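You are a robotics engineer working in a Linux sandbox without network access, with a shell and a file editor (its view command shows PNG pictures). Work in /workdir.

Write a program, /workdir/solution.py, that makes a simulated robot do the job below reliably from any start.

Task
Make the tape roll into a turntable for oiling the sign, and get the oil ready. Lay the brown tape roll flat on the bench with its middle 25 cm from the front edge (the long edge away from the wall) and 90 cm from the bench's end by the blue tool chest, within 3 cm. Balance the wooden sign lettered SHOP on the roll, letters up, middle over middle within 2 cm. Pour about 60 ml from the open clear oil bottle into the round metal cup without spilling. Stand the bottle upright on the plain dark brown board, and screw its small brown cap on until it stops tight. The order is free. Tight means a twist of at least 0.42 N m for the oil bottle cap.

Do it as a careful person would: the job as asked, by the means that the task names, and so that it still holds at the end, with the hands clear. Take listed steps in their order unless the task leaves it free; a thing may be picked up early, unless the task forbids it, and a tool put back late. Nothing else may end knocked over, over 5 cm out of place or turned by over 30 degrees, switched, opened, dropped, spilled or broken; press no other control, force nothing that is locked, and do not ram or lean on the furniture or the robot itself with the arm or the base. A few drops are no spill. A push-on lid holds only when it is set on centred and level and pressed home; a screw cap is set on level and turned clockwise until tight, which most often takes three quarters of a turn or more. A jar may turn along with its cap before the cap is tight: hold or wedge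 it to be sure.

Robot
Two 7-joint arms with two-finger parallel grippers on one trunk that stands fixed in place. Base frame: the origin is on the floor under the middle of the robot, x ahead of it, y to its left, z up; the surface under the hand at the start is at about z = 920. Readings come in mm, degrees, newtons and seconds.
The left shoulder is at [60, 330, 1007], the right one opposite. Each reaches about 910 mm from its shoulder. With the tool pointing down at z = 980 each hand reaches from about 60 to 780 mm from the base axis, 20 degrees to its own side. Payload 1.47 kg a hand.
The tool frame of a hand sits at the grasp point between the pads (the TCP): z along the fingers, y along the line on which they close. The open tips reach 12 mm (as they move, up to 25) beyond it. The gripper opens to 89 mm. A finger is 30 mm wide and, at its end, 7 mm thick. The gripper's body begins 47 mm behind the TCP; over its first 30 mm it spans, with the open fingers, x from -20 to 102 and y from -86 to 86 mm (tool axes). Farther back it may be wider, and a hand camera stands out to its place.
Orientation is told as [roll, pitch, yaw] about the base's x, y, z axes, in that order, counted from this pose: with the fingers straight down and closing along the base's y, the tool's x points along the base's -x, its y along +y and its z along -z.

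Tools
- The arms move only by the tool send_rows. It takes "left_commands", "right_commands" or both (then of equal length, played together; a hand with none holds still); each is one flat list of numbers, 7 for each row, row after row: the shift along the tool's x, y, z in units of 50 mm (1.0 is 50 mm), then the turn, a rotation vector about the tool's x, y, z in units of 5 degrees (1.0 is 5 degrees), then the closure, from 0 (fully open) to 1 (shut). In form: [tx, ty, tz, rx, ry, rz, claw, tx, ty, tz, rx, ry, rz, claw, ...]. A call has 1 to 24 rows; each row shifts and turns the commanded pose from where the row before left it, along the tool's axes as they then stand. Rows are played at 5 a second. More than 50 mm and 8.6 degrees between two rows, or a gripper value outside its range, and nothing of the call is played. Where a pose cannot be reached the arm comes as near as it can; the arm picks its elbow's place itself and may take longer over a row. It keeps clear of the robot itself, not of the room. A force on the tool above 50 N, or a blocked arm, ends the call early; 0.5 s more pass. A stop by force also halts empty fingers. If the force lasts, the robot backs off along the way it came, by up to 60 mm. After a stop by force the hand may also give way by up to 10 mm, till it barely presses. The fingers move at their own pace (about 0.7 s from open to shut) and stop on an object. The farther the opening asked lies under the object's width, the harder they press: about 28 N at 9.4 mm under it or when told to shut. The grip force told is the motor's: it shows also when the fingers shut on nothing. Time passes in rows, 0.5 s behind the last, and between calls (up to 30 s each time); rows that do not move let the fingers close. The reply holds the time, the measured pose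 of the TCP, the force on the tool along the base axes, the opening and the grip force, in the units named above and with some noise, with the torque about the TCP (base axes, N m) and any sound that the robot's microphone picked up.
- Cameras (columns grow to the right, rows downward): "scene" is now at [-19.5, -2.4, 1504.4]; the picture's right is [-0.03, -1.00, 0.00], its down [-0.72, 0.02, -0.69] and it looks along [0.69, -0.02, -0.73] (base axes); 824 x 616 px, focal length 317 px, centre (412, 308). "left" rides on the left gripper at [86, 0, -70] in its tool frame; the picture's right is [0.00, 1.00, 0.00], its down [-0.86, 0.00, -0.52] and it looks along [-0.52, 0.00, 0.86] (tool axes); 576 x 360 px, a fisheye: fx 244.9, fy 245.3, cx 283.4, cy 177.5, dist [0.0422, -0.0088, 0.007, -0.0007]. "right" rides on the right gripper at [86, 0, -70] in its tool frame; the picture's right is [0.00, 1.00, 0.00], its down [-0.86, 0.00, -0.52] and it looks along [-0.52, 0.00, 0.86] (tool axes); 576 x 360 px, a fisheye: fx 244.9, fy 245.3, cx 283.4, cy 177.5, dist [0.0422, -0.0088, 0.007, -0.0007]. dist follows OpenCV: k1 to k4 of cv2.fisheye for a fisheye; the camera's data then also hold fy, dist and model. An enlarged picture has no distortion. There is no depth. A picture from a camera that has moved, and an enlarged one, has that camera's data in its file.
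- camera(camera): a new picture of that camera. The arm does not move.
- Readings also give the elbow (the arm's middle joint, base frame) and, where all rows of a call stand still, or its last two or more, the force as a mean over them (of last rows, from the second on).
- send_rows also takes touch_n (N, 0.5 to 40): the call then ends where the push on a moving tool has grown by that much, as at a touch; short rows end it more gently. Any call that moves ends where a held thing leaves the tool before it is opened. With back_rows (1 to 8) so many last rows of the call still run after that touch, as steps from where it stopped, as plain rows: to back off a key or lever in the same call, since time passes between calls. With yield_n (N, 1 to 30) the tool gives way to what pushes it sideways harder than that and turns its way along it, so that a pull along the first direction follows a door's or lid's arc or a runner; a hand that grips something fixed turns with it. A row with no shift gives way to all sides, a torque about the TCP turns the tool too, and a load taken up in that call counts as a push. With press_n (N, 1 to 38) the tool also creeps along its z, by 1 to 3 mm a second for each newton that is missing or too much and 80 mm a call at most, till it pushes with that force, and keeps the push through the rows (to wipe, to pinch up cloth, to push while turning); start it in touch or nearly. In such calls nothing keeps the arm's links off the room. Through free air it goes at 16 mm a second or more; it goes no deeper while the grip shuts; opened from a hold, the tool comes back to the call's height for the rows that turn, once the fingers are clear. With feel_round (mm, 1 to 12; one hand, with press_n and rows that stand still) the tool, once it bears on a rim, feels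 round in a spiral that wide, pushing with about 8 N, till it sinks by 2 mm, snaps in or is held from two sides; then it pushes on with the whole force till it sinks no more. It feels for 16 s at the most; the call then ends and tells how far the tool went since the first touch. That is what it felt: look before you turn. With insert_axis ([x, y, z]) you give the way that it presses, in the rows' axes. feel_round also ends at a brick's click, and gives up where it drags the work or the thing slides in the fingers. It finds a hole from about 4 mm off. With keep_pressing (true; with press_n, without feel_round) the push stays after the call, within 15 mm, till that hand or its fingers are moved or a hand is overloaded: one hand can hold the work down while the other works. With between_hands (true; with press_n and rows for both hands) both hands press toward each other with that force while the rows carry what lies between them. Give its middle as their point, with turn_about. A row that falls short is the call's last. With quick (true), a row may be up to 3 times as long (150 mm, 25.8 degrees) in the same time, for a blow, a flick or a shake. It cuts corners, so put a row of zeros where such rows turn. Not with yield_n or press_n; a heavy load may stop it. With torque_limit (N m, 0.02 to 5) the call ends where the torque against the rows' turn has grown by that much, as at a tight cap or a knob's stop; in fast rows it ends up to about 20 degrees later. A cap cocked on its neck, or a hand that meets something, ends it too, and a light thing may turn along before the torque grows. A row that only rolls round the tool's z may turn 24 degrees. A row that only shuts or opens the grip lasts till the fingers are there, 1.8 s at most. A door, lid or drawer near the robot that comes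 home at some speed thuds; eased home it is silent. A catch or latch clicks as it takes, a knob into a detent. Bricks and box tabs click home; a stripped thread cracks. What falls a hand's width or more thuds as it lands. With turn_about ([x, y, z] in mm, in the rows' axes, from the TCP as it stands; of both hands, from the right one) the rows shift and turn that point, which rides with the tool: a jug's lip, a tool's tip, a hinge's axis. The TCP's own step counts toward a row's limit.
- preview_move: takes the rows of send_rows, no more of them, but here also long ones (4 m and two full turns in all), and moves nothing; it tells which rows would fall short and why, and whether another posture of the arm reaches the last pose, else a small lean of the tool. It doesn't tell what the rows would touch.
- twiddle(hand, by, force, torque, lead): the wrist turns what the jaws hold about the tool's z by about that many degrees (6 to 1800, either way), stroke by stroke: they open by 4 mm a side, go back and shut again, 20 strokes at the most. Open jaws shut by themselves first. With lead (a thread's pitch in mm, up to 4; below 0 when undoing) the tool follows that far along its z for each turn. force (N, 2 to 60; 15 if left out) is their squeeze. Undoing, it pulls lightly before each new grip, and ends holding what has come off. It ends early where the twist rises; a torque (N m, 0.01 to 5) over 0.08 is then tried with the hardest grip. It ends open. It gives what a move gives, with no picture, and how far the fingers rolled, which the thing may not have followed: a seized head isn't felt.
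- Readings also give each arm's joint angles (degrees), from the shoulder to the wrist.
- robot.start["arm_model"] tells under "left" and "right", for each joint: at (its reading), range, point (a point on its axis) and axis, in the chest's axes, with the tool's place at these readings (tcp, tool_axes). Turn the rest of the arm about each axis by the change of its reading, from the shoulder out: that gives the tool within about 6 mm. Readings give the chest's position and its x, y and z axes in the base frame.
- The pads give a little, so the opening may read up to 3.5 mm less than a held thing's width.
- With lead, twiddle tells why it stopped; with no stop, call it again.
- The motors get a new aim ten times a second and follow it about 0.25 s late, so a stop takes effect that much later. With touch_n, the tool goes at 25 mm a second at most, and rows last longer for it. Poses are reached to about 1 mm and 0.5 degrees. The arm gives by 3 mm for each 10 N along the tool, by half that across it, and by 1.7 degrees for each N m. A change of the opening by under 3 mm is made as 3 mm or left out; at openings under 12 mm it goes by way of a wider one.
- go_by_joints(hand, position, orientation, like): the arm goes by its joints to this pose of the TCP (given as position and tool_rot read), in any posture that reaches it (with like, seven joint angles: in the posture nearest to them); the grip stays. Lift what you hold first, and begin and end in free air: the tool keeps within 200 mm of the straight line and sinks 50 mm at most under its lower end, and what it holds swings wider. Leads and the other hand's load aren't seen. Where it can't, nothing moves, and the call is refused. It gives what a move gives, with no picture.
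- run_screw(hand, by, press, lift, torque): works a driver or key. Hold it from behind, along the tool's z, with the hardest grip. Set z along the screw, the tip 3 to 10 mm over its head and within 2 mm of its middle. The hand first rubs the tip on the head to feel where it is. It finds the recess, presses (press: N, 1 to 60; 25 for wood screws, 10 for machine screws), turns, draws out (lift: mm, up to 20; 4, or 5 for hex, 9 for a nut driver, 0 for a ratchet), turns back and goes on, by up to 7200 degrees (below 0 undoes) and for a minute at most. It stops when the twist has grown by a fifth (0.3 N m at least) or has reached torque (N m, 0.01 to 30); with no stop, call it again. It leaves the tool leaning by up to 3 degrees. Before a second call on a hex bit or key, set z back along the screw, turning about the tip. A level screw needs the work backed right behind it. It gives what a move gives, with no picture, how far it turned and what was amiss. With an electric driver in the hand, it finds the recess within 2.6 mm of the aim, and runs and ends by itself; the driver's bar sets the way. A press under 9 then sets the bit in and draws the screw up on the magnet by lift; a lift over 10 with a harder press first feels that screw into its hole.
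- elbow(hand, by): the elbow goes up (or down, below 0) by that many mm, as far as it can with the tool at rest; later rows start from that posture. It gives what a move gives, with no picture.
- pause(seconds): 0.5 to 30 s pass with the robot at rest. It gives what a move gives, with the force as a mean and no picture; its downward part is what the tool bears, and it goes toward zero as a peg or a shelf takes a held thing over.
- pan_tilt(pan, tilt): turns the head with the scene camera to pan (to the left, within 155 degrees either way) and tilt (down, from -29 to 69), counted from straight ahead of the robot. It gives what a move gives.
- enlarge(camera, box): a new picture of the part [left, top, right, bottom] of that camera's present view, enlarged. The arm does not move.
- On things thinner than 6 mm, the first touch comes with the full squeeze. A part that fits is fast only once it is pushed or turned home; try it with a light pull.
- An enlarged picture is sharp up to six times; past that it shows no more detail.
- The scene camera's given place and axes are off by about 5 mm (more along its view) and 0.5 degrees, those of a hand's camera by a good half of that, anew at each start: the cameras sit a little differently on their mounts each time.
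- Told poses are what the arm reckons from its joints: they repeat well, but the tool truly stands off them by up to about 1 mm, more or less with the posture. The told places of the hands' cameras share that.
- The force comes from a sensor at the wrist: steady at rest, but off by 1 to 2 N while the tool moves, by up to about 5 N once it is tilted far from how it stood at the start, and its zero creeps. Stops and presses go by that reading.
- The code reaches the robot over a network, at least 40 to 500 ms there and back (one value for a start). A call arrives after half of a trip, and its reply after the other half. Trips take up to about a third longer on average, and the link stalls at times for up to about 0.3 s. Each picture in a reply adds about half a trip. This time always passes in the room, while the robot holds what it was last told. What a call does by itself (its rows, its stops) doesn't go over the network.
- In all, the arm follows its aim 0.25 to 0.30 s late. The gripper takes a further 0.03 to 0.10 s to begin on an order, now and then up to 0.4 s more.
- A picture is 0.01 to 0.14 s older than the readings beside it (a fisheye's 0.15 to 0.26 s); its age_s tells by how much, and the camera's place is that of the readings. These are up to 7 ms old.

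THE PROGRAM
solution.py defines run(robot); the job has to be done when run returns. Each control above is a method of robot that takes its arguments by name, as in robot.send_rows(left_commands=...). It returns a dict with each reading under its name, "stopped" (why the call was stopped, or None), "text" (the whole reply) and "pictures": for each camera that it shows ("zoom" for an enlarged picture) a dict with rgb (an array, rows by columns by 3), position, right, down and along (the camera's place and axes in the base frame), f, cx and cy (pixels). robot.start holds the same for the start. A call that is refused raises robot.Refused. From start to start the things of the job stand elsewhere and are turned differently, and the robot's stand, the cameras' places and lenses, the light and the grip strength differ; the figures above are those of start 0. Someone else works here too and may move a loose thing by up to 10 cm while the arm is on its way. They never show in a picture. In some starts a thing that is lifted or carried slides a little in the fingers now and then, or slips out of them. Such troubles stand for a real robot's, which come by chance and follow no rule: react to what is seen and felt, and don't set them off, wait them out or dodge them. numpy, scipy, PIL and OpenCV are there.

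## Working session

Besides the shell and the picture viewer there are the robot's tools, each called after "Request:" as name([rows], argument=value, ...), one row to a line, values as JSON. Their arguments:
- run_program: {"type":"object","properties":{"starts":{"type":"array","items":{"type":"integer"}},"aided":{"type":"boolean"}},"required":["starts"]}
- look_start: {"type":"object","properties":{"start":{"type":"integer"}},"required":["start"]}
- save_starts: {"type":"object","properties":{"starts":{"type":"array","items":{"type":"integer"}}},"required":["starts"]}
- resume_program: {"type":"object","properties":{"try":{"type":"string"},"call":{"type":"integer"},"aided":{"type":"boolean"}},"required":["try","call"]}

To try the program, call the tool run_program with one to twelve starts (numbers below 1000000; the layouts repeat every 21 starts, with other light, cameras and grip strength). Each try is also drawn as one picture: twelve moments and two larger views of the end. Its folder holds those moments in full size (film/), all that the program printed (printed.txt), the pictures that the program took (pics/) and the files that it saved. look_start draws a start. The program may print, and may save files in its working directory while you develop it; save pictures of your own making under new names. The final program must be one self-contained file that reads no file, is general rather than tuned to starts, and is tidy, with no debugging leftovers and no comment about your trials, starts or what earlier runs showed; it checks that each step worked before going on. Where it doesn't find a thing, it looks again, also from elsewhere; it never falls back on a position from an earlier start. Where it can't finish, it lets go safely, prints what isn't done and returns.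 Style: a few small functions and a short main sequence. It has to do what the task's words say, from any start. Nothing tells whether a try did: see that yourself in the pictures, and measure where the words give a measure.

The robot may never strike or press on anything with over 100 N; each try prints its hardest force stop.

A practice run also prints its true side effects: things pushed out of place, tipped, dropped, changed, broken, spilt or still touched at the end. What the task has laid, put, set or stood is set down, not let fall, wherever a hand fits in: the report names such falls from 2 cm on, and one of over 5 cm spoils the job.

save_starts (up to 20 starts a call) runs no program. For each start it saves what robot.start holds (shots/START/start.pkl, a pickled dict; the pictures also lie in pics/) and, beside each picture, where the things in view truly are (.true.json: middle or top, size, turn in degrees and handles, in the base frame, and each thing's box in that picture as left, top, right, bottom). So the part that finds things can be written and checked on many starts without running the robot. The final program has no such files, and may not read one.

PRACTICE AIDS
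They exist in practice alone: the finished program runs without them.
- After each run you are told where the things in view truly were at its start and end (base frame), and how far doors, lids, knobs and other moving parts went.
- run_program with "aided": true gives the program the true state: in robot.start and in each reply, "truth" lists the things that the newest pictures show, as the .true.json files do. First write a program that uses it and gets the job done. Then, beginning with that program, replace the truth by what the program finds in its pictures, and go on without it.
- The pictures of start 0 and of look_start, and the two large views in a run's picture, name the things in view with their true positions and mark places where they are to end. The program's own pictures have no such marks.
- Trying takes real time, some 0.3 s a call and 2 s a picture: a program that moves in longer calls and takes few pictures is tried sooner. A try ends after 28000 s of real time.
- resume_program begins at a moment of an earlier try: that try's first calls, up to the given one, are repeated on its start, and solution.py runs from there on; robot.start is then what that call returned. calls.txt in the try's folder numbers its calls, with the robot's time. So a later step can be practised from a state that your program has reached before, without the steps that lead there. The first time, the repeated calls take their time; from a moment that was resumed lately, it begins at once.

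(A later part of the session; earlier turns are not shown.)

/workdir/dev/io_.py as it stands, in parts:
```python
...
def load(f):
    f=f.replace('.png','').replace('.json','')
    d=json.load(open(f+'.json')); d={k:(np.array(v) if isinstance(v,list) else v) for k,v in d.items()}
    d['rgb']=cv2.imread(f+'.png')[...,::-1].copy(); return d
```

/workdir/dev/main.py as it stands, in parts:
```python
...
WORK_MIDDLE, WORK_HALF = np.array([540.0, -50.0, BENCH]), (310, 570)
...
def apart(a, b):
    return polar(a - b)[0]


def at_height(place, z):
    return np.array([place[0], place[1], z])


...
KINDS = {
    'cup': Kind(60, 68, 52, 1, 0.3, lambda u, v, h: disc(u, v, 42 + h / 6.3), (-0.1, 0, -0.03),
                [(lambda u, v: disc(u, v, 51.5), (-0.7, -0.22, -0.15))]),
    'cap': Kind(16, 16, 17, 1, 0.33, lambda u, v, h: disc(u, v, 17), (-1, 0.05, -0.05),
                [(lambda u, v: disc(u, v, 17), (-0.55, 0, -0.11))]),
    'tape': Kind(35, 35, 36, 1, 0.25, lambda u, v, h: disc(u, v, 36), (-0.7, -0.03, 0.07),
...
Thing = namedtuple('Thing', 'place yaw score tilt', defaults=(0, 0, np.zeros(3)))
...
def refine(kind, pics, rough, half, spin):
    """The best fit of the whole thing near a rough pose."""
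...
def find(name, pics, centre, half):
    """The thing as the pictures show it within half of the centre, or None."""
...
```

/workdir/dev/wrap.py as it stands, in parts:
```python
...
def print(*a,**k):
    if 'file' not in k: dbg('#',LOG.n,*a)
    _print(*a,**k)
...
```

```bash
cd /workdir; sed -n 330,680p dev/main.py
```

```text
class Arm:
    """One arm, with what it holds. The foot is the place of that thing in tool axes."""

    def __init__(self, robot, hand):
        self.robot, self.hand, self.reply = robot, hand, robot.start
        self.opening, self.held, self.load, self.foot = OPEN, None, None, np.zeros(3)

    def read(self, key):
        return np.array(self.reply[f'{self.hand}_{key}'], float)

    @property
    def position(self):
        return self.read('position')

    @property
    def axes(self):
        return Rotation.from_euler('xyz', self.read('tool_rot'), degrees=True).as_matrix() @ DOWNWARD

    @property
    def place(self):
        return self.position + self.axes @ self.foot

    @property
    def yaw(self):
        """The tool's turn about the upright, counted so that it never jumps within the wrist's range."""
        bearing = self.polar(self.position)[1] + (0 if self.hand == 'right' else 120)
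        return bearing - (bearing - polar(self.axes[:, 1])[1] + 90) % 360

    def polar(self, place):
        return polar(place - SHOULDER[self.hand])

    def aim_at(self, name):
        height = GRIPS[name][1]
        self.foot = height * UP if self.hand == 'right' else lean(0, 30).T @ (8, 0, -height)

    def pose(self, place, yaw):
        """Position and axes of the tool that put the foot at this place."""
        axes = lean(yaw, 30) if self.hand == 'left' else from_above(place + self.foot, yaw)
        return place - axes @ self.foot, axes

    def approach(self, place, yaw):
        """The left hand's poses on its way down to the bottle."""
        return [self.pose(place - back * unit(yaw) + up * UP, yaw) for back, up in APPROACH]

    def points(self, place, yaw, opening):
        position, axes = self.pose(place, yaw)
        outline = np.vstack([hand_outline(opening), self.load]) if self.held else hand_outline(opening)
        return position + outline @ axes.T

    def send(self, poses, step=30, **options):
        """Go through the poses in straight lines; gives why the arm was stopped, or None."""
        rows, position, axes = [], self.position, self.axes
        for goal, goal_axes in poses:
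            turn = Rotation.from_matrix(axes.T @ goal_axes).as_rotvec(degrees=True)
            count = int(max(np.linalg.norm(goal - position) / step, np.linalg.norm(turn) / 8)) + 1
            for _ in range(count):
                rows.append([*(axes.T @ (goal - position) / count / 50), *(turn / count / 5), 1 - self.opening / OPEN])
                axes = axes @ turned(turn / count)
            position = goal
        for first in range(0, len(rows), 24):
            commands = np.ravel(rows[first:first + 24]).tolist()
            self.reply = self.robot.send_rows(**{f'{self.hand}_commands': commands}, **options)
            if self.reply['stopped']:
                return self.reply['stopped']
        return None

    def move(self, *poses, step=30):
        stopped = self.send(poses, step)
        require(not stopped, f'the {self.hand} arm was stopped: {stopped}')
        require(np.linalg.norm(self.position - poses[-1][0]) < 12, f'the {self.hand} arm fell short')

    def feel(self, pose, step=5):
        """Go gently towards a pose until something is touched; gives the distance left."""
        self.send([pose], step, touch_n=3)
        return np.linalg.norm(self.position - pose[0])

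    def grip(self, opening):
        self.opening = opening
        self.send([(self.position, self.axes)])

    def swing(self, position, yaw, pitch=90):
        """Go by the joints through free air, into an elbow-up posture."""
        bearing, sense = self.polar(position)[1], 1 if self.hand == 'right' else -1
        axes = from_above(position, yaw) if self.hand == 'right' else lean(yaw, pitch)
        like = [sense * bearing, 0, 0, 90, 0, 90, sense * ((bearing - yaw) % 360 - 180)]
        if pitch < 90:
            like = [-bearing - 25, 0, 0, 120, 60, 70, 60]
        orientation = Rotation.from_matrix(axes @ DOWNWARD).as_euler('xyz', degrees=True)
        self.reply = self.robot.go_by_joints(hand=self.hand, position=[float(v) for v in position],
                                             orientation=orientation.tolist(), like=[float(v) for v in like])
        require(not self.reply['stopped'], f'the {self.hand} arm was stopped: {self.reply["stopped"]}')

    def travel(self, position, yaw):
        """Take the right hand, pointing down, over everything to a position."""
        if apart(self.position, position) > 25 or abs(yaw - self.yaw) > 10:
            self.rise()
            self.swing(at_height(position, CLEAR), yaw)
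        self.move(*[(p, from_above(p, yaw)) for p in np.linspace(self.position, position, 4)[1:]], step=40)

    def rise(self):
        """Withdraw the empty hand upwards from whatever it is near."""
        yaw, place = self.yaw, self.place
        if self.position[2] > CLEAR - 10:
            return
        if self.hand == 'left':
            self.move(*self.approach(place, yaw)[-2::-1])
        else:
            top = at_height(self.position, CLEAR)
            self.move(self.pose(place + 40 * UP, yaw), (top, from_above(top, yaw)))

    def park(self):
        self.rise()
        spot, yaw, pitch = ((420, 520, 1230), -70, 30) if self.hand == 'left' else ((300, -560, 1230), -130, 90)
        if np.linalg.norm(self.position - spot) > 10:
            self.swing(np.array(spot), yaw, pitch)

    def picture(self):
        return self.robot.camera(camera=self.hand)['pictures'][self.hand]

    def bands(self):
        return bottle_bands(self.picture(), self.place, self.yaw)

    def holds(self):
        return abs(self.read('finger_gap') - GRIPS[self.held][2]) < 4


class Job:
    """What is known of the bench, and the moves that the steps are made of."""

    def __init__(self, robot):
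        self.robot, self.left, self.right = robot, Arm(robot, 'left'), Arm(robot, 'right')
        self.things, self.bottle, self.blocked = {}, 'bottle', []
        self.head_error, self.hand_error = np.zeros(3), np.zeros(3)
        self.wide = self.goal = self.front = self.first_level = self.bands = self.unloaded = None

    # Looking

    def zoom(self, centre, radius):
        """The head camera's enlarged picture of a region."""
        half = np.clip(radius * self.wide['f'] / np.linalg.norm(centre - self.wide['position']), 69, 400)
        half, size = half * np.array([1, 0.75]), self.wide['rgb'].shape[1::-1]
        middle = np.clip(project(self.wide, centre), half, size - half)
        box = np.concatenate([middle - half, middle + half]).astype(int).tolist()
        pic = self.robot.enlarge(camera='scene', box=box)['pictures']['zoom']
        return swung(pic, pic['position'], self.head_error)

    def uncovered(self, pic, name):
        """For the low board, a picture without what the taller things and the left hand hide."""
        if name != 'board':
            return pic
        arm, things = self.left, {tall: self.things[tall] for tall in ('cup', self.bottle) if tall in self.things}
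        hand = []
        if arm.held:
            things[arm.held], hand = Thing(arm.place), [arm.position + hand_outline(60) @ arm.axes.T]
        bodies = [body(tall, thing, np.linspace(0, KINDS[tall].tall, 6)) for tall, thing in things.items()]
        return covered(pic, bodies + hand)

    def glance(self, name):
        """Look for a thing round its last place with the head camera."""
        place = self.known(name).place
        pic = self.zoom(place + KINDS[name].top * 0.7 * UP, KINDS[name].radius + 140)
        return find(name, [self.uncovered(pic, name)], place, 120)

    def note(self, name, pics):
        """Look for a thing in the pictures, first where it last was."""
        last, pics = self.things.get(name), [self.uncovered(pic, name) for pic in pics]
        found = last and find(name, pics, last.place, 120) or find(name, pics, WORK_MIDDLE, WORK_HALF)
        if found:
            self.things[name] = found
        return found

    def survey(self):
        """Look over the bench with the head camera; gives the loose things that it doesn't show."""
        pics = [self.zoom(WORK_MIDDLE + (-40, side, 40), 360) for side in (280, -220)]
        names = [self.bottle, 'cup', 'board', 'tape', 'sign'] + ['cap'] * (self.bottle == 'bottle')
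        return [name for name in names if name not in (self.left.held, self.right.held) and not self.note(name, pics)]

    def search(self):
        """Survey the bench, and look with the right hand from above for what the head doesn't see."""
        missing = self.survey()
        for x, y, yaw in ((400, -120, -90), (480, -250, -200), (400, 50, -180)):
            if missing:
                self.right.swing(np.array([x, y, 1230]), yaw)
                pics = [self.right.picture()]
                missing = [name for name in missing if not self.note(name, pics)]
        self.right.park()

    def known(self, name):
        require(name in self.things, f'the {name} was not found')
        return self.things[name]

    def others(self, *names):
        things = {name: thing for name, thing in self.things.items() if name not in names}
        if self.left.held and self.left.held not in names:
            things['left hand'] = Thing(self.left.place, self.left.yaw)
        return things

    def settled(self, name, look):
        """Look again and again until a thing is where it was seen last."""
        for _ in range(6):
            last, found = self.known(name), look() or look()
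            require(found, f'the {name} was not seen')
            self.things[name] = found
            if apart(found.place, last.place) < 2.5:
                return found
        raise Trouble(f'the {name} does not come to rest')

    def watch(self, name):
        return self.settled(name, lambda: self.glance(name))

    def follow(self, name):
        """Bring a thing's place up to date, unless something hides it from the head."""
        self.things[name] = self.glance(name) or self.things[name]
        return self.things[name]

    def look_down(self, name, yaw, half=120):
        """Look at a thing with the right hand, from a set height straight above it."""
        place = self.known(name).place
        self.right.travel(place + (KINDS[name].top + 75) * UP, yaw)
        found = find(name, [self.right.picture()], place, half)
        return found and found._replace(place=found.place - self.right.axes @ self.hand_error)

    def sight(self, name):
        return self.settled(name, lambda: self.look_down(name, self.grasp_yaw(name)))

    # Choosing where there is room

    def top_yaw(self, place, options, opening, things, liked):
        """The room and yaw of the right hand's best grasp from above at a place."""
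        bearing = self.right.polar(place)[1]
        yaws = bearing - (bearing - np.array(options)) % 360
        yaws = yaws[abs(bearing - 180 - yaws) < 145]
        free = room(np.array([self.right.points(place, yaw, opening) for yaw in yaws]), things)
        best = np.argmax(np.minimum(free, 25) - 0.04 * abs(yaws - liked))
        return free[best], yaws[best]

    def grasp_yaw(self, name):
        thing = self.known(name)
        self.right.aim_at(name)
        options = (thing.yaw, thing.yaw + 180) if name == 'sign' else np.arange(0, 360, 10)
        free, yaw = self.top_yaw(thing.place, options, GRIPS[name][0], self.others(name), self.right.yaw)
        require(free > -3, f'there is no room for the hand at the {name}')
        return yaw

    def side_yaw(self, place, things):
        """The room and yaw of the left hand's best grasp from the side at a place."""
        distance, bearing = self.left.polar(place)
        liked = bearing - np.interp(distance, (300, 500, 650, 800, 850), (105, 75, 60, 42, 35))
        yaws = liked + np.linspace(-1, 1, 17) * np.interp(distance, (500, 850), (32, 6))
        free = np.min([room(np.array([self.left.points(place - back * unit(yaw) + up * UP, yaw, OPEN)
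                                      for yaw in yaws]), things) for back, up in APPROACH[1:]], 0)
        tried = sum(30 * (abs(yaws - yaw) < 12) for yaw in self.blocked)
        best = np.argmax(np.minimum(free, 20) - 0.1 * abs(yaws - liked) - tried)
        return free[best], yaws[best]

    def capping_spot(self):
        """Place and yaw at which the left hand can hold the bottle while the right fetches the cap."""
        things, cap = self.others('bottle'), self.known('cap')
        self.right.aim_at('cap')
        spots = []
        for place in grid((self.front + 165, 20, BENCH), (100, 160), 20).reshape(-1, 3):
            standing = room(body('bottle', Thing(place)), things)
            if standing < MARGIN or self.right.polar(place)[0] > 570:
                continue
            beside, yaw = self.side_yaw(place, things)
            around = {**self.others('bottle', 'cap'), 'bottle': Thing(place), 'left hand': Thing(place, yaw)}
            fetching = self.top_yaw(cap.place, np.arange(0, 360, 20), GRIPS['cap'][0], around, -150)[0]
            merit = min(standing, 30) + 2 * min(beside, 12) + 2 * min(fetching, 20)
            spots.append((merit - 0.04 * apart(place, WORK_MIDDLE - (100, -50, 0)), place, yaw))
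        require(spots, 'there is no free spot for capping')
        return max(spots, key=lambda spot: spot[0])[1:]

    def free_spot(self, arm):
        """The nearest place where the held thing can be set on the bare bench."""
        here, things = at_height(arm.place, BENCH), self.others(arm.held)
        places = grid((self.front + 140, here[1], BENCH), (80, 200), 20).reshape(-1, 3)
        places = [here] + sorted(places, key=lambda place: apart(place, here))
        return next((place for place in places if room(arm.points(place, arm.yaw, OPEN), things) > 3), here)

    # Handling

    def close_on(self, arm, name):
        unloaded = arm.read('ft_force')[2]
        arm.grip(0)
        arm.held, arm.load = name, (body(name, self.things[name]) - arm.position) @ arm.axes
        require(arm.holds(), f'the fingers did not close on the {name}')
        if arm is self.left:
            self.bands, self.unloaded = arm.bands(), unloaded

    def take_bottle(self):
        arm = self.left
        if arm.held:
            return
        arm.aim_at(self.bottle)
        aim = place = self.follow(self.bottle).place
        yaw = self.side_yaw(aim, self.others(self.bottle))[1]
        arm.swing(arm.approach(place, yaw)[0][0], yaw, 30)
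        for stage in (1, 2, 3):
            if arm.feel(arm.approach(place, yaw)[stage]) > 5:
                self.blocked.append(yaw)
                raise Trouble('the hand met something on its way to the bottle')
            place = self.follow(self.bottle).place
            require(apart(place, aim) < MARGIN, 'the bottle has been moved')
        self.close_on(arm, self.bottle)

    def pick(self, name):
        arm = self.right
        arm.grip(GRIPS[name][0])
        thing = self.sight(name)
        yaw = self.grasp_yaw(name)
        arm.travel(thing.place + (KINDS[name].top + 75) * UP, yaw)
        axes = turned(thing.tilt) @ arm.pose(thing.place, yaw)[1]
        position = thing.place - axes @ arm.foot
        arm.move(arm.pose(thing.place + 60 * UP, yaw), (position - 30 * axes[:, 2], axes))
        require(arm.feel((position, axes)) < 5, f'the fingers came down on something at the {name}')
        seen = refine(KINDS[name], [arm.picture()], thing, 100 if name == 'sign' else 40, 4.5)
        require(seen.score < 0.2 or apart(seen.place, thing.place) < 18, f'the {name} has been moved')
        self.close_on(arm, name)

    def check_hold(self, arm):
        """Make sure that a carried thing is still in the fingers, and the bottle at its height in them."""
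        require(arm.holds(), f'the {arm.held} slipped out')
        if arm is self.left:
            sunk = cv2.matchTemplate(arm.bands(), self.bands[42:], cv2.TM_CCORR_NORMED)[::-1].argmax()
            if sunk > 9 or arm.read('ft_force')[2] > self.unloaded + 0.7:
                arm.foot = arm.foot - arm.axes.T @ UP * sunk
                raise Trouble(f'the {arm.held} slid in the fingers')

    def route(self, arm, goal, yaw, least):
        """Places and yaws that take the held thing to above a goal, as low as the things between allow."""
        start, things = at_height(arm.place, BENCH), self.others(arm.held)
        way, routes = at_height(goal, BENCH) - start, []
        t = np.linspace(0, 1, int(max(polar(way)[0] / 18, abs(yaw - arm.yaw) / 7)) + 3)
        yaws = arm.yaw + t * (yaw - arm.yaw)
        for bow in (0, 50, -50, 100, -100):
            places = start + np.outer(t, way) + np.outer(bow * np.sin(np.pi * t), unit(polar(way)[1] + 90))
            if bow and (places[:, 0].min() < self.front + 45 or places[:, 0].max() > max(start[0], goal[0]) + 20):
                continue
            points = np.array([arm.points(p + least * UP, y, GRIPS[arm.held][2]) for p, y in zip(places, yaws)])
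            lifts = least + maximum_filter1d(lift_over(points, things).clip(0), 3)
            routes.append((lifts.max() + lifts.mean() + 0.1 * abs(bow), places + np.outer(lifts, UP)))
        return list(zip(min(routes, key=lambda route: route[0])[1], yaws))

    def carry(self, arm, goal, yaw, least=CARRY_HEIGHT):
        route = self.route(arm, goal, yaw, least)
        for first in range(-2, len(route), 3):
            arm.move(*[arm.pose(*stop) for stop in route[max(first, 0):first + 3]], step=15)
            self.check_hold(arm)
```

```bash
cd /workdir; sed -n 680,1000p dev/main.py; cat dev/wrap.py; cat dev/ed.py; cat dev/show.sh
```

```text
    def set_down(self, arm, place, yaw):
        """Lower the held thing until it bears on what is under it, and open the hand."""
        arm.move(arm.pose(at_height(place, arm.place[2]), yaw))
        for _ in range(2):
            if arm.place[2] > place[2] + 3 and arm.holds():
                arm.feel(arm.pose(place - 14 * UP, yaw), step=3)
        require(arm.holds(), f'the {arm.held} slipped')
        require(-10 < arm.place[2] - place[2] < 15, f'the {arm.held} did not come to rest where it should')
        self.release(arm, place)

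    def release(self, arm, place):
        name, arm.held = arm.held, None
        self.things[name] = Thing(place, arm.yaw)
        arm.grip(GRIPS[name][0])
        arm.foot = arm.axes.T @ (place - arm.position)

    def let_go(self, arm):
        """Put down whatever is in the fingers on a level place, and withdraw the hand."""
        if arm.held:
            arm.reply = self.robot.pause(seconds=1)
        if arm.held and arm.read('finger_gap') > 15:
            if arm is self.left and not arm.holds():
                arm.foot = arm.axes.T @ (at_height(arm.place, min(arm.place[2], BENCH)) - arm.position)
            spot = self.free_spot(arm)
            if apart(spot, arm.place) > 1:
                route = self.route(arm, spot, arm.yaw, max(CARRY_HEIGHT, arm.place[2] - BENCH))
                arm.send([arm.pose(*stop) for stop in route], step=15)
            arm.feel(arm.pose(at_height(arm.place, BENCH - 30), arm.yaw))
            self.release(arm, at_height(arm.place, BENCH))
        elif arm.held:
            self.things[arm.held], arm.held = Thing(at_height(arm.place, BENCH), arm.yaw), None
        arm.rise()
        arm.grip(OPEN)
        arm.park()


# The steps

def measure_bench(job):
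    """Find the bench's edges, and from them the place for the tape roll."""
    job.left.swing(np.array([520, 560, 1230]), 110)
    job.right.swing(np.array([430, -170, 1230]), -180)
    at_end, in_middle = job.left.picture(), job.right.picture()
    front = np.vstack([edge_points(pic, grid((290, y, BENCH), (170, 110), 2)[:, ::4].swapaxes(0, 1))
                       for pic, y in ((at_end, 560), (in_middle, -170))])
    require(np.ptp(front[:, 1]) > 600 if len(front) > 30 else False, 'the front edge of the bench was not found')
    slope, job.front = siegelslopes(front[:, 0], front[:, 1])
    along = np.array([slope, 1, 0]) / np.hypot(slope, 1)
    end = edge_points(at_end, grid((job.front + 130, 780, BENCH), (100, 200), 2)[::4, ::-1])
    require(len(end) > 12, 'the end of the bench was not found')
    on_front = np.array([job.front, 0, BENCH])
    job.goal = on_front + (np.median((end - on_front) @ along) - FROM_END) * along + FROM_FRONT * np.cross(along, UP)
    job.left.park()
    job.right.park()


def find_things(job):
    """Find the things, and true the head camera's aim by the right hand's close look at the tape roll."""
    job.search()
    close = job.sight('tape').place
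    job.right.park()
    far = job.watch('tape').place
    require(apart(close, far) < 30, 'the tape roll moved between two looks')
    seen, true = (place + KINDS['tape'].top * UP - job.wide['position'] for place in (far, close))
    job.head_error = job.head_error + np.degrees(np.cross(seen, true) / np.linalg.norm(seen) / np.linalg.norm(true))
    job.search()


def pouring_pose(arm, cup, yaw, tilt):
    """The bottle tipped by rolling the hand, with its mouth over the cup and its base clear of the rim."""
    angle, upright = np.radians(tilt), lean(yaw, 30)
    axes = upright @ turned(np.degrees(np.arccos((np.cos(angle) - 0.25) / 0.75)) * UP)
    axis = upright.T @ UP
    height = BOTTLE_TALL * np.cos(angle) + 31 * np.sin(angle) + np.interp(tilt, (35, 55), (90, 58))
    mouth = cup + max(115, height) * UP - 10 * at_height(axes @ axis, 0)
    return mouth - axes @ (arm.foot + BOTTLE_TALL * axis), axes


def pour_oil(job):
    """Tip the bottle bit by bit, watching the oil rise in the cup, and slow the flow towards the end."""
    arm = job.left
    job.take_bottle()
    cup = job.follow('cup').place
    distance, bearing = arm.polar(cup)
    yaw = bearing - np.interp(distance, (300, 500, 650), (90, 70, 55))
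    job.carry(arm, cup, yaw)
    tilt, flow = 54, 0

    def poured():
        level = oil_level(job.zoom(cup + 40 * UP, 0), cup)
        job.first_level = job.first_level or level
        return (level - job.first_level) * CUP_ML_PER_MM

    try:
        arm.move(*[pouring_pose(arm, cup, yaw, t) for t in np.linspace(0, tilt, 12)], step=20)
        cup = job.watch('cup').place
        amount = poured()
        while amount + 0.7 * flow < DOSE - 1:
            if flow < np.clip((DOSE - amount) / 6, 1.2, 5):
                tilt += 2 if amount < 2 else np.clip((DOSE - amount) / 25, 0.6, 1.2)
            require(tilt < 105 and arm.holds(), 'no more oil comes from the bottle')
            before, then = amount, arm.reply['time']
            arm.move(pouring_pose(arm, cup, yaw, tilt))
            amount = poured()
            flow = (amount - before) / (arm.reply['time'] - then)
        tilt -= 14
        arm.move(pouring_pose(arm, cup, yaw, tilt))
        arm.reply = job.robot.pause(seconds=1.5)
        amount = poured()
    finally:
        arm.send([pouring_pose(arm, cup, yaw, t) for t in np.linspace(tilt, 0, 14)[1:]], step=20)
    require(amount > DOSE - 8, 'too little oil is in the cup')
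    return f'{amount:.0f} ml'


def stand_for_capping(job):
    """Stand the bottle within both hands' reach, and take a fresh, upright hold of it."""
    arm = job.left
    job.take_bottle()
    job.survey()
    place, yaw = job.capping_spot()
    job.carry(arm, place, yaw)
    job.set_down(arm, place, yaw)
    arm.aim_at('bottle')
    arm.feel(arm.pose(place, yaw))
    job.close_on(arm, 'bottle')


def find_neck(job, yaw):
    """Look at the neck with the hand turned both ways, which also tells its camera's own error."""
    job.hand_error = np.zeros(3)
    views = [job.look_down('bottle', turn, 25) for turn in (yaw - 180, yaw)]
    require(all(views), 'the neck of the bottle was not seen')
    job.hand_error = job.right.axes.T @ (views[1].place - views[0].place) / 2
    return (views[0].place + views[1].place) / 2


def put_cap_on(job):
    arm = job.right
    stand_for_capping(job)
    yaw = arm.polar(job.left.place)[1] - 90
    arm.grip(GRIPS['cap'][0])
    seat = find_neck(job, yaw) + SEAT * UP
    job.pick('cap')
    job.carry(arm, seat, yaw, least=BOTTLE_TALL + 22)
    arm.move(arm.pose(seat + 24 * UP, yaw))
    arm.feel(arm.pose(seat - 10 * UP, yaw), step=2)
    require(arm.holds(), 'the cap slipped out')
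    touched = arm.place[2]
    if touched > seat[2] + 4:
        felt = arm.send([(arm.position, arm.axes)], press_n=8, feel_round=5) or ''
        require(touched - arm.place[2] > 5 or 'two sides' in felt, 'the cap did not go onto the neck')
    require(arm.holds() and abs(arm.place[2] - seat[2]) < 15, 'the cap is not on the neck')
    job.release(arm, at_height(arm.place, seat[2]))
    del job.things['cap']
    job.things['capped bottle'] = job.things.pop('bottle')
    job.bottle = job.left.held = 'capped bottle'


def tighten_cap(job):
    arm, name = job.right, 'capped bottle'
    job.take_bottle()
    arm.aim_at('cap')
    if apart(arm.position, job.left.place) > 10:
        arm.grip(GRIPS['cap'][0])
        job.settled(name, lambda: job.look_down(name, arm.polar(job.left.place)[1] - 90))
        arm.move(arm.pose(job.known(name).place + 190 * UP, arm.yaw))
    arm.feel(arm.pose(at_height(arm.place, BENCH + SEAT), arm.yaw))
    require(arm.place[2] < BENCH + SEAT + 4, 'the fingers came down on the cap')
    arm.reply = job.robot.twiddle(hand='right', by=720, force=20, torque=CAP_TORQUE, lead=3)
    require('rose to the torque' in arm.reply['text'], 'the cap did not become tight')
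    if abs(float(re.search(r'rolled: *(\S+)', arm.reply['text']).group(1))) < 120:
        arm.reply = job.robot.twiddle(hand='right', by=-200, force=30, lead=-3)
        raise Trouble('the cap stopped too early, and has been turned back')
    arm.grip(GRIPS['cap'][0])
    arm.park()


def stand_on_board(job):
    arm = job.left
    job.take_bottle()
    for _ in range(3):
        board = job.follow('board')
        if apart(arm.place, board.place) < MARGIN:
            break
        yaw = job.side_yaw(board.place + 18 * UP, job.others('capped bottle', 'board'))[1]
        job.carry(arm, board.place, yaw, least=CARRY_HEIGHT + 6)
    job.set_down(arm, board.place + KINDS['board'].tall * UP, arm.yaw)
    arm.park()
    stood = job.watch('capped bottle')
    require(gaps(stood.place, 'board', job.follow('board'))[0] < -30, 'the bottle is not wholly on the board')


def put(job, place):
    """Set what the right hand holds down at a place, and see where it came to lie."""
    arm, name = job.right, job.right.held
    free, yaw = job.top_yaw(place, np.arange(0, 360, 10), OPEN, job.others(name, 'tape'), arm.yaw)
    require(free > 0, f'there is no room for the {name}')
    job.carry(arm, place, yaw)
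    job.set_down(arm, place, yaw)
    arm.move(arm.pose(place + 50 * UP, yaw))
    return job.sight(name)


def lay_tape(job):
    job.survey()
    job.pick('tape')
    require(apart(put(job, job.goal).place, job.goal) < 12, 'the tape roll is not at its place')


def balance_sign(job):
    if apart(job.known('tape').place, job.goal) > 18:
        lay_tape(job)
    job.pick('sign')
    tape = job.follow('tape')
    require(apart(tape.place, job.goal) <= 18, 'the tape roll has left its place')
    top = tape.place + KINDS['tape'].tall * UP
    sign = put(job, top)
    require(np.linalg.norm(sign.place - top) < 11 and not sign.tilt.any(), 'the sign does not lie level on the roll')


def attempt(job, step):
    """Do a step; after trouble, free the hands, look the bench over and try again."""
    for count in range(ATTEMPTS):
        try:
            if count and step not in (measure_bench, find_things):
                job.search()
            result = step(job)
            print(step.__name__, 'done', result or '')
            return True
        except (Trouble, job.robot.Refused) as trouble:
            print(f'{step.__name__}: {trouble}')
            free_hands(job)
    return False


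def free_hands(job):
    for arm in (job.right, job.left):
        try:
            job.let_go(arm)
        except (Trouble, job.robot.Refused) as trouble:
            print(f'freeing the {arm.hand} hand: {trouble}')


def run(robot):
    job = Job(robot)
    robot.pan_tilt(pan=0, tilt=48)
    job.wide = robot.camera(camera='scene')['pictures']['scene']
    ready = attempt(job, measure_bench) and attempt(job, find_things)
    undone = []
    for steps in ([pour_oil, put_cap_on, tighten_cap, stand_on_board], [lay_tape, balance_sign]):
        while ready and steps and attempt(job, steps[0]):
            steps.pop(0)
        undone += [step.__name__.replace('_', ' ') for step in steps]
    free_hands(job)
    print('Not done: ' + ', '.join(undone) if undone else 'The job is done.')

# ---------------- development wrapper ----------------
import pickle, time as _time, traceback
_NAMES={'tape':'tape roll','sign':'engraved shop sign','bottle':'finishing oil bottle','capped bottle':'finishing oil bottle','cup':'oil cup','board':'walnut blank','cap':'oil bottle cap'}
_f=None
def dbg(*a):
    global _f
    if _f is None: _f=open('debug.txt','w')
    with np.printoptions(precision=1,suppress=True,linewidth=250): print(*a,file=_f,flush=True)
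class Log:
    def __init__(s,robot): s.robot=robot; s.start=robot.start; s.Refused=robot.Refused; s.truth={}; s.n=0; s.t=0; s.note(robot.start,'start',{})
    def note(s,r,name,kw):
        for t in r.get('truth',[]):
            o=s.truth.get(t['name']); s.truth[t['name']]=t
            if o and 'centre' in t and np.linalg.norm(np.subtract(o['centre'],t['centre']))>1.5: dbg('      T',t['name'],t['centre'],t.get('yaw'),t.get('tilt'))
        extra=[l for l in r['text'].split('\n') if not l.startswith(('left_','right_','time','chest','head','left joints','right joints','the enl','stops so','taken')) and 'times; it has' not in l]
        h=kw.get('hand') or ('left' if 'left_commands' in kw else 'right' if 'right_commands' in kw else None)
        if h: dbg('   ',s.n,name[:4],h[0],r['time'],*[str(r.get(h+'_'+k)).replace(', ',' ') for k in('position','tool_rot','ft_force','finger_gap')],np.round(r[h+'_joint angles']).astype(int),'e',int(r[h+'_elbow'][2]),extra or '')
        elif extra: dbg('   ',s.n,name,extra)
    def __getattr__(s,name):
        def f(**kw):
            s.n+=1
            try: r=getattr(s.robot,name)(**kw)
            except s.Refused as e: dbg('   ',s.n,name,'REFUSED',e,kw); raise
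            s.note(r,name,kw); return r
        return f
_run,_find,_level,_print=run,find,oil_level,print
def find(name,pics,centre,half):
    t0=_time.process_time(); k=KINDS[name]; f=_find(name,pics,centre,half); t=LOG.truth.get(_NAMES[name])
    dbg('  F',LOG.n,name,'hand' if pics[0].get('model') else 'head',*((f.place,f.yaw,'%.2f'%f.score,f.tilt if f.tilt.any() else '') if f else ('NONE',centre)),*(('err',f.place[:2]-t['centre'][:2]) if f and t else ()),'%.1fs'%(_time.process_time()-t0))
    return f
_refine=refine
def refine(kind,pics,rough,half,spin):
    f=_refine(kind,pics,rough,half,spin)
    if half in(40,50,100): dbg('  F',LOG.n,'refine',f.place-rough.place,'%.2f'%f.score)
    return f
_bb=bottle_bands; _ref=[]
def bottle_bands(pic,place,yaw):
    b=_bb(pic,place,yaw)
    if JOB.bands is not None:
        sc=cv2.matchTemplate(b,JOB.bands[42:],cv2.TM_CCORR_NORMED)[::-1].ravel(); t=LOG.truth.get('finishing oil bottle')
        dbg('  F',LOG.n,'sunk',sc.argmax(),'%.2f'%sc.max(),'at0 %.2f'%sc[:10].max(),'far %.2f'%sc[10:].max(),'true',t and round(place[2]+84-t['centre'][2]),'df %.1f'%(JOB.left.read('ft_force')[2]-JOB.unloaded))
    return b
def oil_level(pic,cup):
    l=_level(pic,cup); dbg('  level',LOG.n,'%.2f'%l); return l
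def print(*a,**k):
    if 'file' not in k: dbg('#',LOG.n,*a)
    _print(*a,**k)
_mb=measure_bench
def measure_bench(job):
    global JOB; JOB=job
    _mb(job); top=LOG.truth.get('bench wing top'); dbg('goal',job.goal,job.front,top and job.goal[:2]-top['top'][:2]+(235,270))
def run(robot):
    global LOG
    LOG=Log.__new__(Log); LOG.__init__(robot)
    try: _run(LOG)
    except Exception: dbg(traceback.format_exc()); raise
s=open('/workdir/dev/main.py').read()
def rep(a,b):
    global s
    assert s.count(a)>=1,a
    s=s.replace(a,b)
def between(a,b,new):
    global s
    i=s.index(a); j=s.index(b,i); s=s[:i]+new+s[j:]
def save():
    open('/workdir/dev/main.py','w').write(s)
    open('/workdir/solution.py','w').write(s+open('/workdir/dev/wrap.py').read())
    compile(s,'main','exec')
#!/bin/bash
# show.sh run from to : compact log between call numbers
python - "$@" <<'P'
import sys,re
run,a,b=sys.argv[1],int(sys.argv[2]),int(sys.argv[3]); n=0
for l in open(f'/workdir/runs/{run}/debug.txt'):
    m=re.match(r'\s*(?:F|#|level)?\s*(\d+) ',l)
    if m: n=int(m.group(1))
    if a<=n<=b:
        l=re.sub(r'\[\s*(-?\d+\s+){6}-?\d+\] e \d+','',l) if len(sys.argv)<5 else l
        l=l.replace("the force on the tool changed by as much as was asked; the commanded pose now lies on the row's line, as far along as the tool got",'TOUCH')
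        print(re.sub(r'\s+',' ',l)[:230])
P
```

```bash
cd /workdir/runs; ls 014_start28 014_start28/pics | head -30; cat 014_start28/printed.txt; wc -l 014_start28/calls.txt; ls 014_start28/pics | wc -l; cat 014_start21/printed.txt; cat 014_start30/printed.txt
```

```text
014_start28:
calls.txt
film
film.png
pics
printed.txt
solution.py

014_start28/pics:
000_left.json
000_left.png
000_right.json
000_right.png
000_scene.json
000_scene.png
002_scene.json
002_scene.png
006_left.json
006_left.png
007_right.json
007_right.png
011_zoom.json
011_zoom.png
012_zoom.json
012_zoom.png
016_right.json
016_right.png
018_right.json
018_right.png
022_zoom.json
measure_bench done 
find_things done 
pour_oil done 58 ml
put_cap_on: the bottle slid in the fingers
put_cap_on: the fingers did not close on the bottle
put_cap_on: the fingers did not close on the bottle
put_cap_on: the fingers did not close on the bottle
put_cap_on: the fingers did not close on the bottle
lay_tape: the fingers did not close on the tape
lay_tape: there is no room for the hand at the tape
lay_tape: there is no room for the hand at the tape
lay_tape: there is no room for the hand at the tape
lay_tape: there is no room for the hand at the tape
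Not done: put cap on, tighten cap, stand on board, lay tape, balance sign
268 014_start28/calls.txt
234
measure_bench done 
find_things done 
pour_oil done 63 ml
put_cap_on: the cap was not seen
put_cap_on: the cap was not seen
put_cap_on: the cap was not seen
put_cap_on: the bottle slid in the fingers
put_cap_on done 
tighten_cap done 
stand_on_board done 
lay_tape done 
balance_sign done 
The job is done.
measure_bench done 
find_things done 
pour_oil done 60 ml
put_cap_on: the cap was not seen
put_cap_on: the cap was not seen
put_cap_on: the cap was not seen
put_cap_on done 
tighten_cap done 
stand_on_board done 
lay_tape done 
balance_sign done 
The job is done.
```

View /workdir/runs/014_start28/film.png

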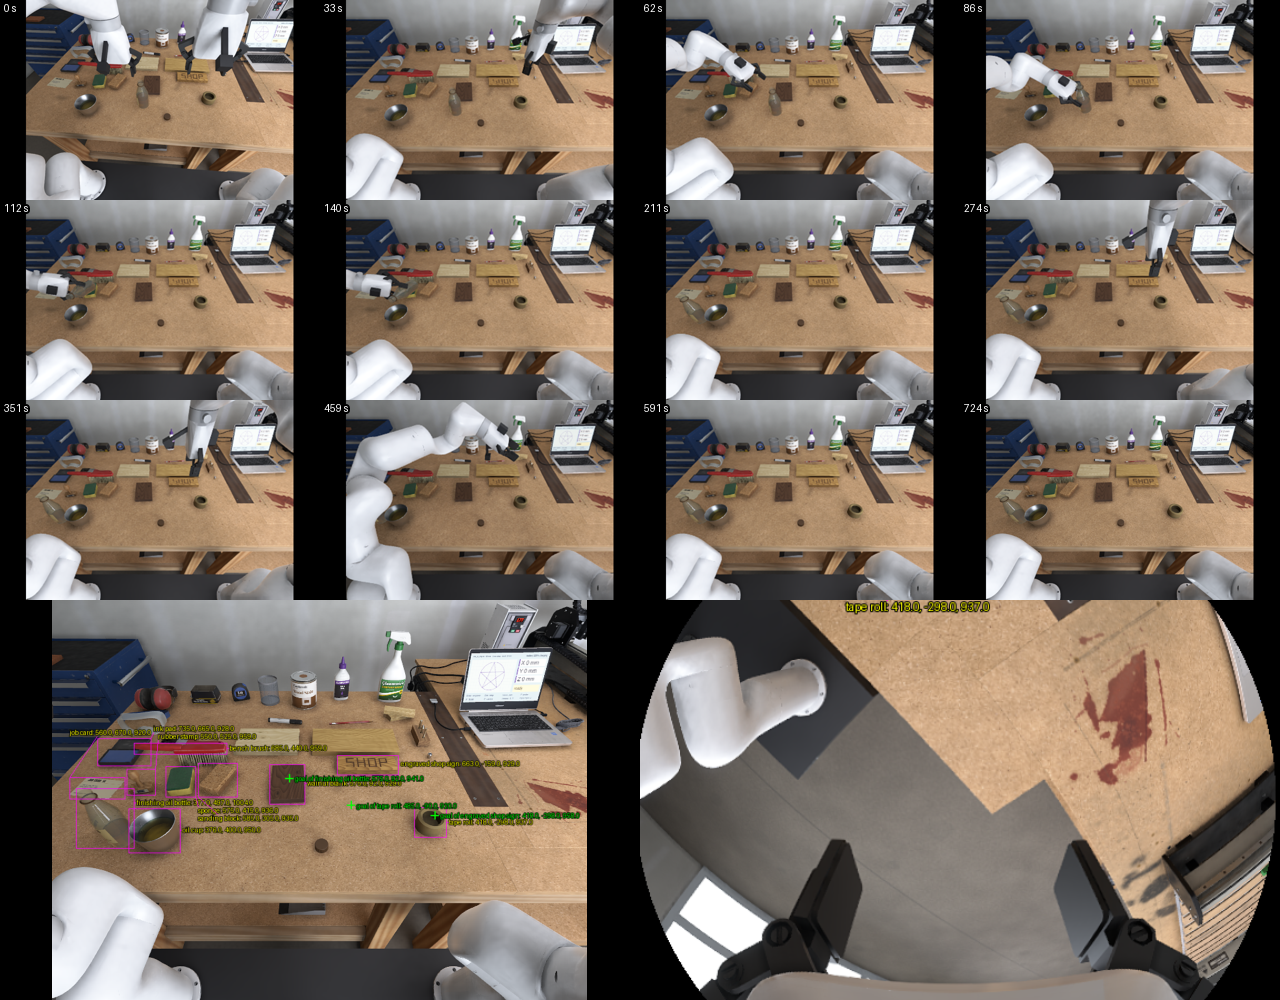

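```bash
cd /workdir/runs/014_start28; grep -n -i "go_by\|enlarge" calls.txt | cut -c1-200 | sed -n 45,110p
```

```text
101:101 143.7 s enlarge
102:102 144.1 s enlarge
112:112 163.4 s go_by_joints
113:113 163.7 s enlarge
114:114 164.1 s enlarge
115:115 180.1 s go_by_joints
117:117 192.1 s go_by_joints
119:119 211.0 s go_by_joints
120:120 211.2 s enlarge
121:121 218.9 s go_by_joints
124:124 227.5 s enlarge
126:126 235.2 s enlarge
128:128 242.2 s enlarge
134:134 257.5 s go_by_joints
135:135 257.7 s enlarge
136:136 258.1 s enlarge
137:137 273.9 s go_by_joints
139:139 283.0 s go_by_joints
141:141 287.4 s go_by_joints
142:142 287.6 s enlarge
143:143 294.9 s go_by_joints
146:146 303.4 s enlarge
148:148 310.9 s enlarge
150:150 317.8 s enlarge
156:156 333.9 s go_by_joints
157:157 334.1 s enlarge
158:158 334.6 s enlarge
159:159 351.3 s go_by_joints
161:161 361.6 s go_by_joints
163:163 366.1 s go_by_joints
164:164 366.4 s enlarge
165:165 373.6 s go_by_joints
168:168 382.2 s enlarge
170:170 390.8 s enlarge
172:172 397.9 s enlarge
178:178 414.3 s go_by_joints
179:179 414.6 s enlarge
180:180 415.0 s enlarge
181:181 434.0 s go_by_joints
183:183 445.3 s go_by_joints
185:185 449.7 s go_by_joints
186:186 449.9 s enlarge
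187:187 458.9 s go_by_joints
190:190 467.4 s enlarge
192:192 476.6 s enlarge
194:194 484.2 s enlarge
200:200 501.0 s go_by_joints
201:201 501.2 s enlarge
202:202 501.6 s enlarge
204:204 519.9 s go_by_joints
217:217 540.2 s go_by_joints
219:219 541.5 s enlarge
220:220 541.9 s enlarge
221:221 559.7 s go_by_joints
223:223 571.5 s go_by_joints
225:225 576.1 s go_by_joints
226:226 576.3 s enlarge
227:227 576.7 s enlarge
231:231 593.0 s enlarge
232:232 593.5 s enlarge
233:233 604.5 s go_by_joints
235:235 611.9 s go_by_joints
237:237 616.3 s go_by_joints
238:238 616.6 s enlarge
239:239 617.0 s enlarge
243:243 632.4 s enlarge
```

```bash
cd /workdir/dev; cat io_.py; cat mont.py; ls; ls ../runs/014_start28/pics | grep png | tr '\n' ' '
```

```text
import json, cv2, numpy as np
def load(f):
    f=f.replace('.png','').replace('.json','')
    d=json.load(open(f+'.json')); d={k:(np.array(v) if isinstance(v,list) else v) for k,v in d.items()}
    d['rgb']=cv2.imread(f+'.png')[...,::-1].copy(); return d
import sys, cv2, numpy as np
def mont(files, out, cols=2, w=824):
    ims=[]
    for f in files:
        im = cv2.imread(f) if isinstance(f,str) else f
        im = cv2.resize(im,(w,int(round(im.shape[0]*w/im.shape[1]))),interpolation=cv2.INTER_AREA)
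        if isinstance(f,str): cv2.putText(im,f.split('/')[-1],(4,14),0,0.45,(0,255,255),1)
        ims.append(im)
    rows=[]
    for i in range(0,len(ims),cols):
        g=ims[i:i+cols]; h=max(x.shape[0] for x in g)
        g=[np.pad(x,((0,h-x.shape[0]),(0,0),(0,0))) for x in g]
        while len(g)<cols: g.append(np.zeros_like(g[0]))
        rows.append(np.hstack(g))
    cv2.imwrite(out,np.vstack(rows))
if __name__=='__main__':
    mont(sys.argv[4:], sys.argv[1], int(sys.argv[2]), int(sys.argv[3]))
aided.py
aik.py
base.py
capstat.py
col.py
ds.py
ed.py
exp_slide.py
io_.py
lay.py
main.py
mont.py
nom.py
rect.py
show.sh
t1.py
t3.py
t4.py
t5.py
t6.py
t7.py
t8.py
tc.py
tc2.py
tv.py
tv2.py
vis.py
vol.py
wrap.py
000_left.png 000_right.png 000_scene.png 002_scene.png 006_left.png 007_right.png 011_zoom.png 012_zoom.png 016_right.png 018_right.png 022_zoom.png 023_zoom.png 025_zoom.png 026_zoom.png 027_zoom.png 033_zoom.png 036_zoom.png 039_zoom.png 041_left.png 043_zoom.png 045_left.png 047_left.png 050_left.png 052_left.png 055_left.png 057_left.png 059_left.png 062_zoom.png 063_zoom.png 065_zoom.png 067_zoom.png 070_zoom.png 072_zoom.png 074_zoom.png 076_zoom.png 079_zoom.png 081_zoom.png 083_zoom.png 085_zoom.png 088_zoom.png 090_zoom.png 092_zoom.png 094_zoom.png 096_zoom.png 099_zoom.png 101_zoom.png 103_zoom.png 105_zoom.png 107_zoom.png 110_zoom.png 112_zoom.png 114_zoom.png 117_zoom.png 120_zoom.png 121_zoom.png 124_left.png 134_zoom.png 135_zoom.png 138_right.png 141_right.png 144_zoom.png 149_zoom.png 151_zoom.png 154_zoom.png 162_zoom.png 163_zoom.png 166_right.png 168_right.png 170_zoom.png 175_zoom.png 178_zoom.png 180_zoom.png 188_zoom.png 189_zoom.png 192_right.png 194_right.png 196_zoom.png 201_zoom.png 203_zoom.png 206_zoom.png 213_zoom.png 214_zoom.png 217_right.png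 219_right.png 221_zoom.png 226_zoom.png 228_zoom.png 231_zoom.png 238_zoom.png 239_zoom.png 244_right.png 246_right.png 250_right.png 257_zoom.png 258_zoom.png 261_right.png 263_right.png 265_zoom.png 266_zoom.png 271_zoom.png 272_zoom.png 274_right.png 276_right.png 278_zoom.png 279_zoom.png 284_zoom.png 285_zoom.png 287_right.png 289_right.png 291_zoom.png 292_zoom.png 297_zoom.png 298_zoom.png 300_right.png 302_right.png 304_zoom.png 305_zoom.png 
```

```bash
cd /workdir/dev; P=../runs/014_start28/pics; python mont.py /tmp/m.png 3 520 $P/134_zoom.png $P/135_zoom.png $P/144_zoom.png $P/138_right.png $P/141_right.png $P/124_left.png; grep -v "^$" ../runs/014_start28/calls.txt | sed -n 98,135p | cut -c1-150 | tr '\n' ';'
cat > /tmp/t.py <<'E'
import sys; sys.path.insert(0,'/workdir/dev')
from main import *; from io_ import load
P='/workdir/runs/014_start28/pics/'
pics=[load(P+'134_zoom'),load(P+'135_zoom')]
k=KINDS['bottle']
print('near',find('bottle',pics,np.array([377,497,920.]),120))
print(refine(k,pics,Thing(np.array([377,497,920.])),10,0))
print('all',find('bottle',pics,WORK_MIDDLE,WORK_HALF))
for f in('138_right','141_right','166_right','168_right','217_right','219_right'):
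    p=[load(P+f)]
    print(f,find('bottle',p,np.array([377,497,920.]),120),find('bottle',p,WORK_MIDDLE,WORK_HALF))
E
python /tmp/t.py
```

```text
98 139.5 s pause;99 139.8 s enlarge;100 143.3 s send_rows;101 143.7 s enlarge;102 144.1 s enlarge;103 149.4 s send_rows;104 149.7 s camera;105 150.8 s send_rows;106 152.6 s pause;107 154.9 s send_rows;108 156.5 s send_rows;109 157.9 s send_rows;110 160.7 s send_rows;111 161.7 s send_rows;112 163.4 s go_by_joints;113 163.7 s enlarge;114 164.1 s enlarge;115 180.1 s go_by_joints;116 180.4 s camera;117 192.1 s go_by_joints;118 192.4 s camera;119 211.0 s go_by_joints;120 211.2 s enlarge;121 218.9 s go_by_joints;122 224.6 s send_rows;123 227.2 s send_rows;124 227.5 s enlarge;125 235.0 s send_rows;126 235.2 s enlarge;127 241.9 s send_rows;128 242.2 s enlarge;129 247.2 s send_rows;130 248.2 s send_rows;131 250.0 s pause;132 252.8 s send_rows;133 254.4 s send_rows;134 257.5 s go_by_joints;135 257.7 s enlarge;near None
Thing(place=array([373.31347671, 502.70638046, 920.        ]), yaw=np.float64(0.0), score=np.float32(0.038358655), tilt=array([0., 0., 0.]))
all None
138_right None None
141_right None Thing(place=array([ 511.28662577, -251.87127561,  920.        ]), yaw=np.float64(-4.5), score=np.float32(0.24587342), tilt=array([0., 0., 0.]))
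166_right None None
168_right None Thing(place=array([ 511.258095  , -252.03421623,  920.        ]), yaw=np.float64(-4.5), score=np.float32(0.23996536), tilt=array([0., 0., 0.]))
217_right None None
219_right None Thing(place=array([ 511.04804394, -251.8357436 ,  920.        ]), yaw=np.float64(-4.5), score=np.float32(0.24598227), tilt=array([0., 0., 0.]))
```

View /tmp/m.png

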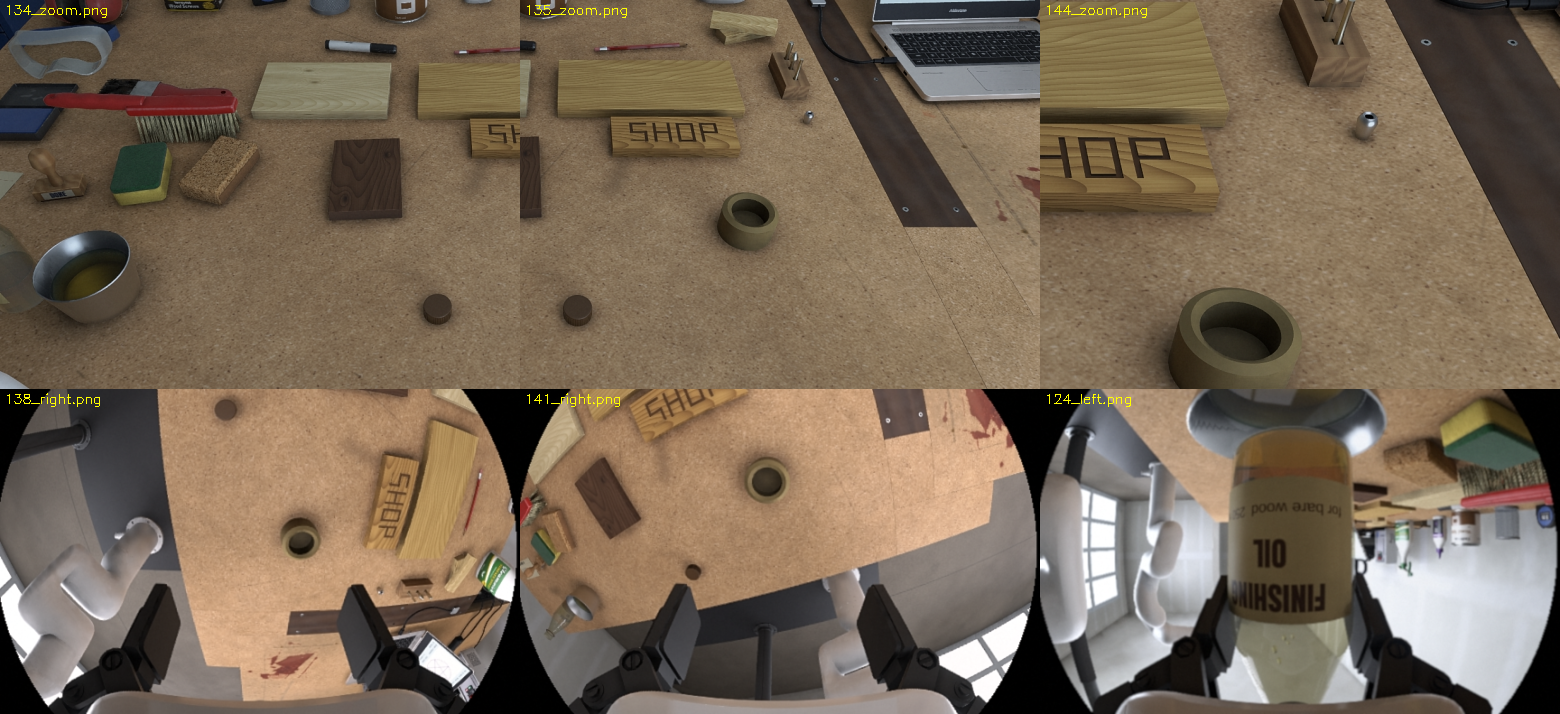

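```bash
cd /workdir/dev; cat > /tmp/t.py <<'E'
import sys,glob; sys.path.insert(0,'/workdir/dev')
import main
from main import *; from io_ import load
main.KINDS['cap']=KINDS['cap']._replace(sure=0)
for r in range(21,33):
    out=[]
    for f in sorted(glob.glob(f'/workdir/runs/014_start{r}/pics/*_right.png')):
        p=load(f); tcp=None
        # tool axes from the camera's
        z=-0.52*p['down']+0.86*p['along']; x=-0.86*p['down']-0.52*p['along']
        tcp=p['position']-86*x+70*z
        if abs(tcp[2]-(920+16+75))<4:
            t=find('cap',[p],at_height(tcp,920),120)
            out.append(f"{f[-13:-10]}:{t.score:.2f}({apart(t.place,tcp):.0f})")
    print(r,*out)
E
python /tmp/t.py
```

```text
21 174:0.32(11) 176:0.32(11) 230:0.34(10) 232:0.33(5) 234:0.32(6) 285:0.32(11) 288:0.32(11) 364:0.33(11) 366:0.32(5) 368:0.35(6) 450:0.09(68) 452:0.08(78)
22 185:0.48(1) 255:0.13(113) 257:0.12(115)
23 164:0.40(4) 168:0.38(2) 267:0.13(101) 269:0.13(99)
24 175:0.38(12) 179:0.38(7) 266:0.14(111) 268:0.12(134)
25 160:0.40(9) 162:0.38(6) 235:0.12(114) 237:0.17(151)
26 160:0.48(1) 237:0.18(164)
27 171:0.37(3) 173:0.37(1) 254:0.18(145) 257:0.19(149)
28
29 178:0.47(3) 180:0.45(3) 253:0.16(109) 256:0.16(162)
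30 156:0.30(1) 158:0.33(1) 211:0.31(2) 213:0.32(1) 265:0.29(2) 268:0.29(1) 319:0.31(1) 321:0.33(1) 403:0.17(151) 405:0.17(153)
31 180:0.52(2) 256:0.13(82) 277:0.12(114) 291:0.15(114)
32 158:0.51(6) 161:0.51(2) 237:0.19(159) 239:0.18(160)
```

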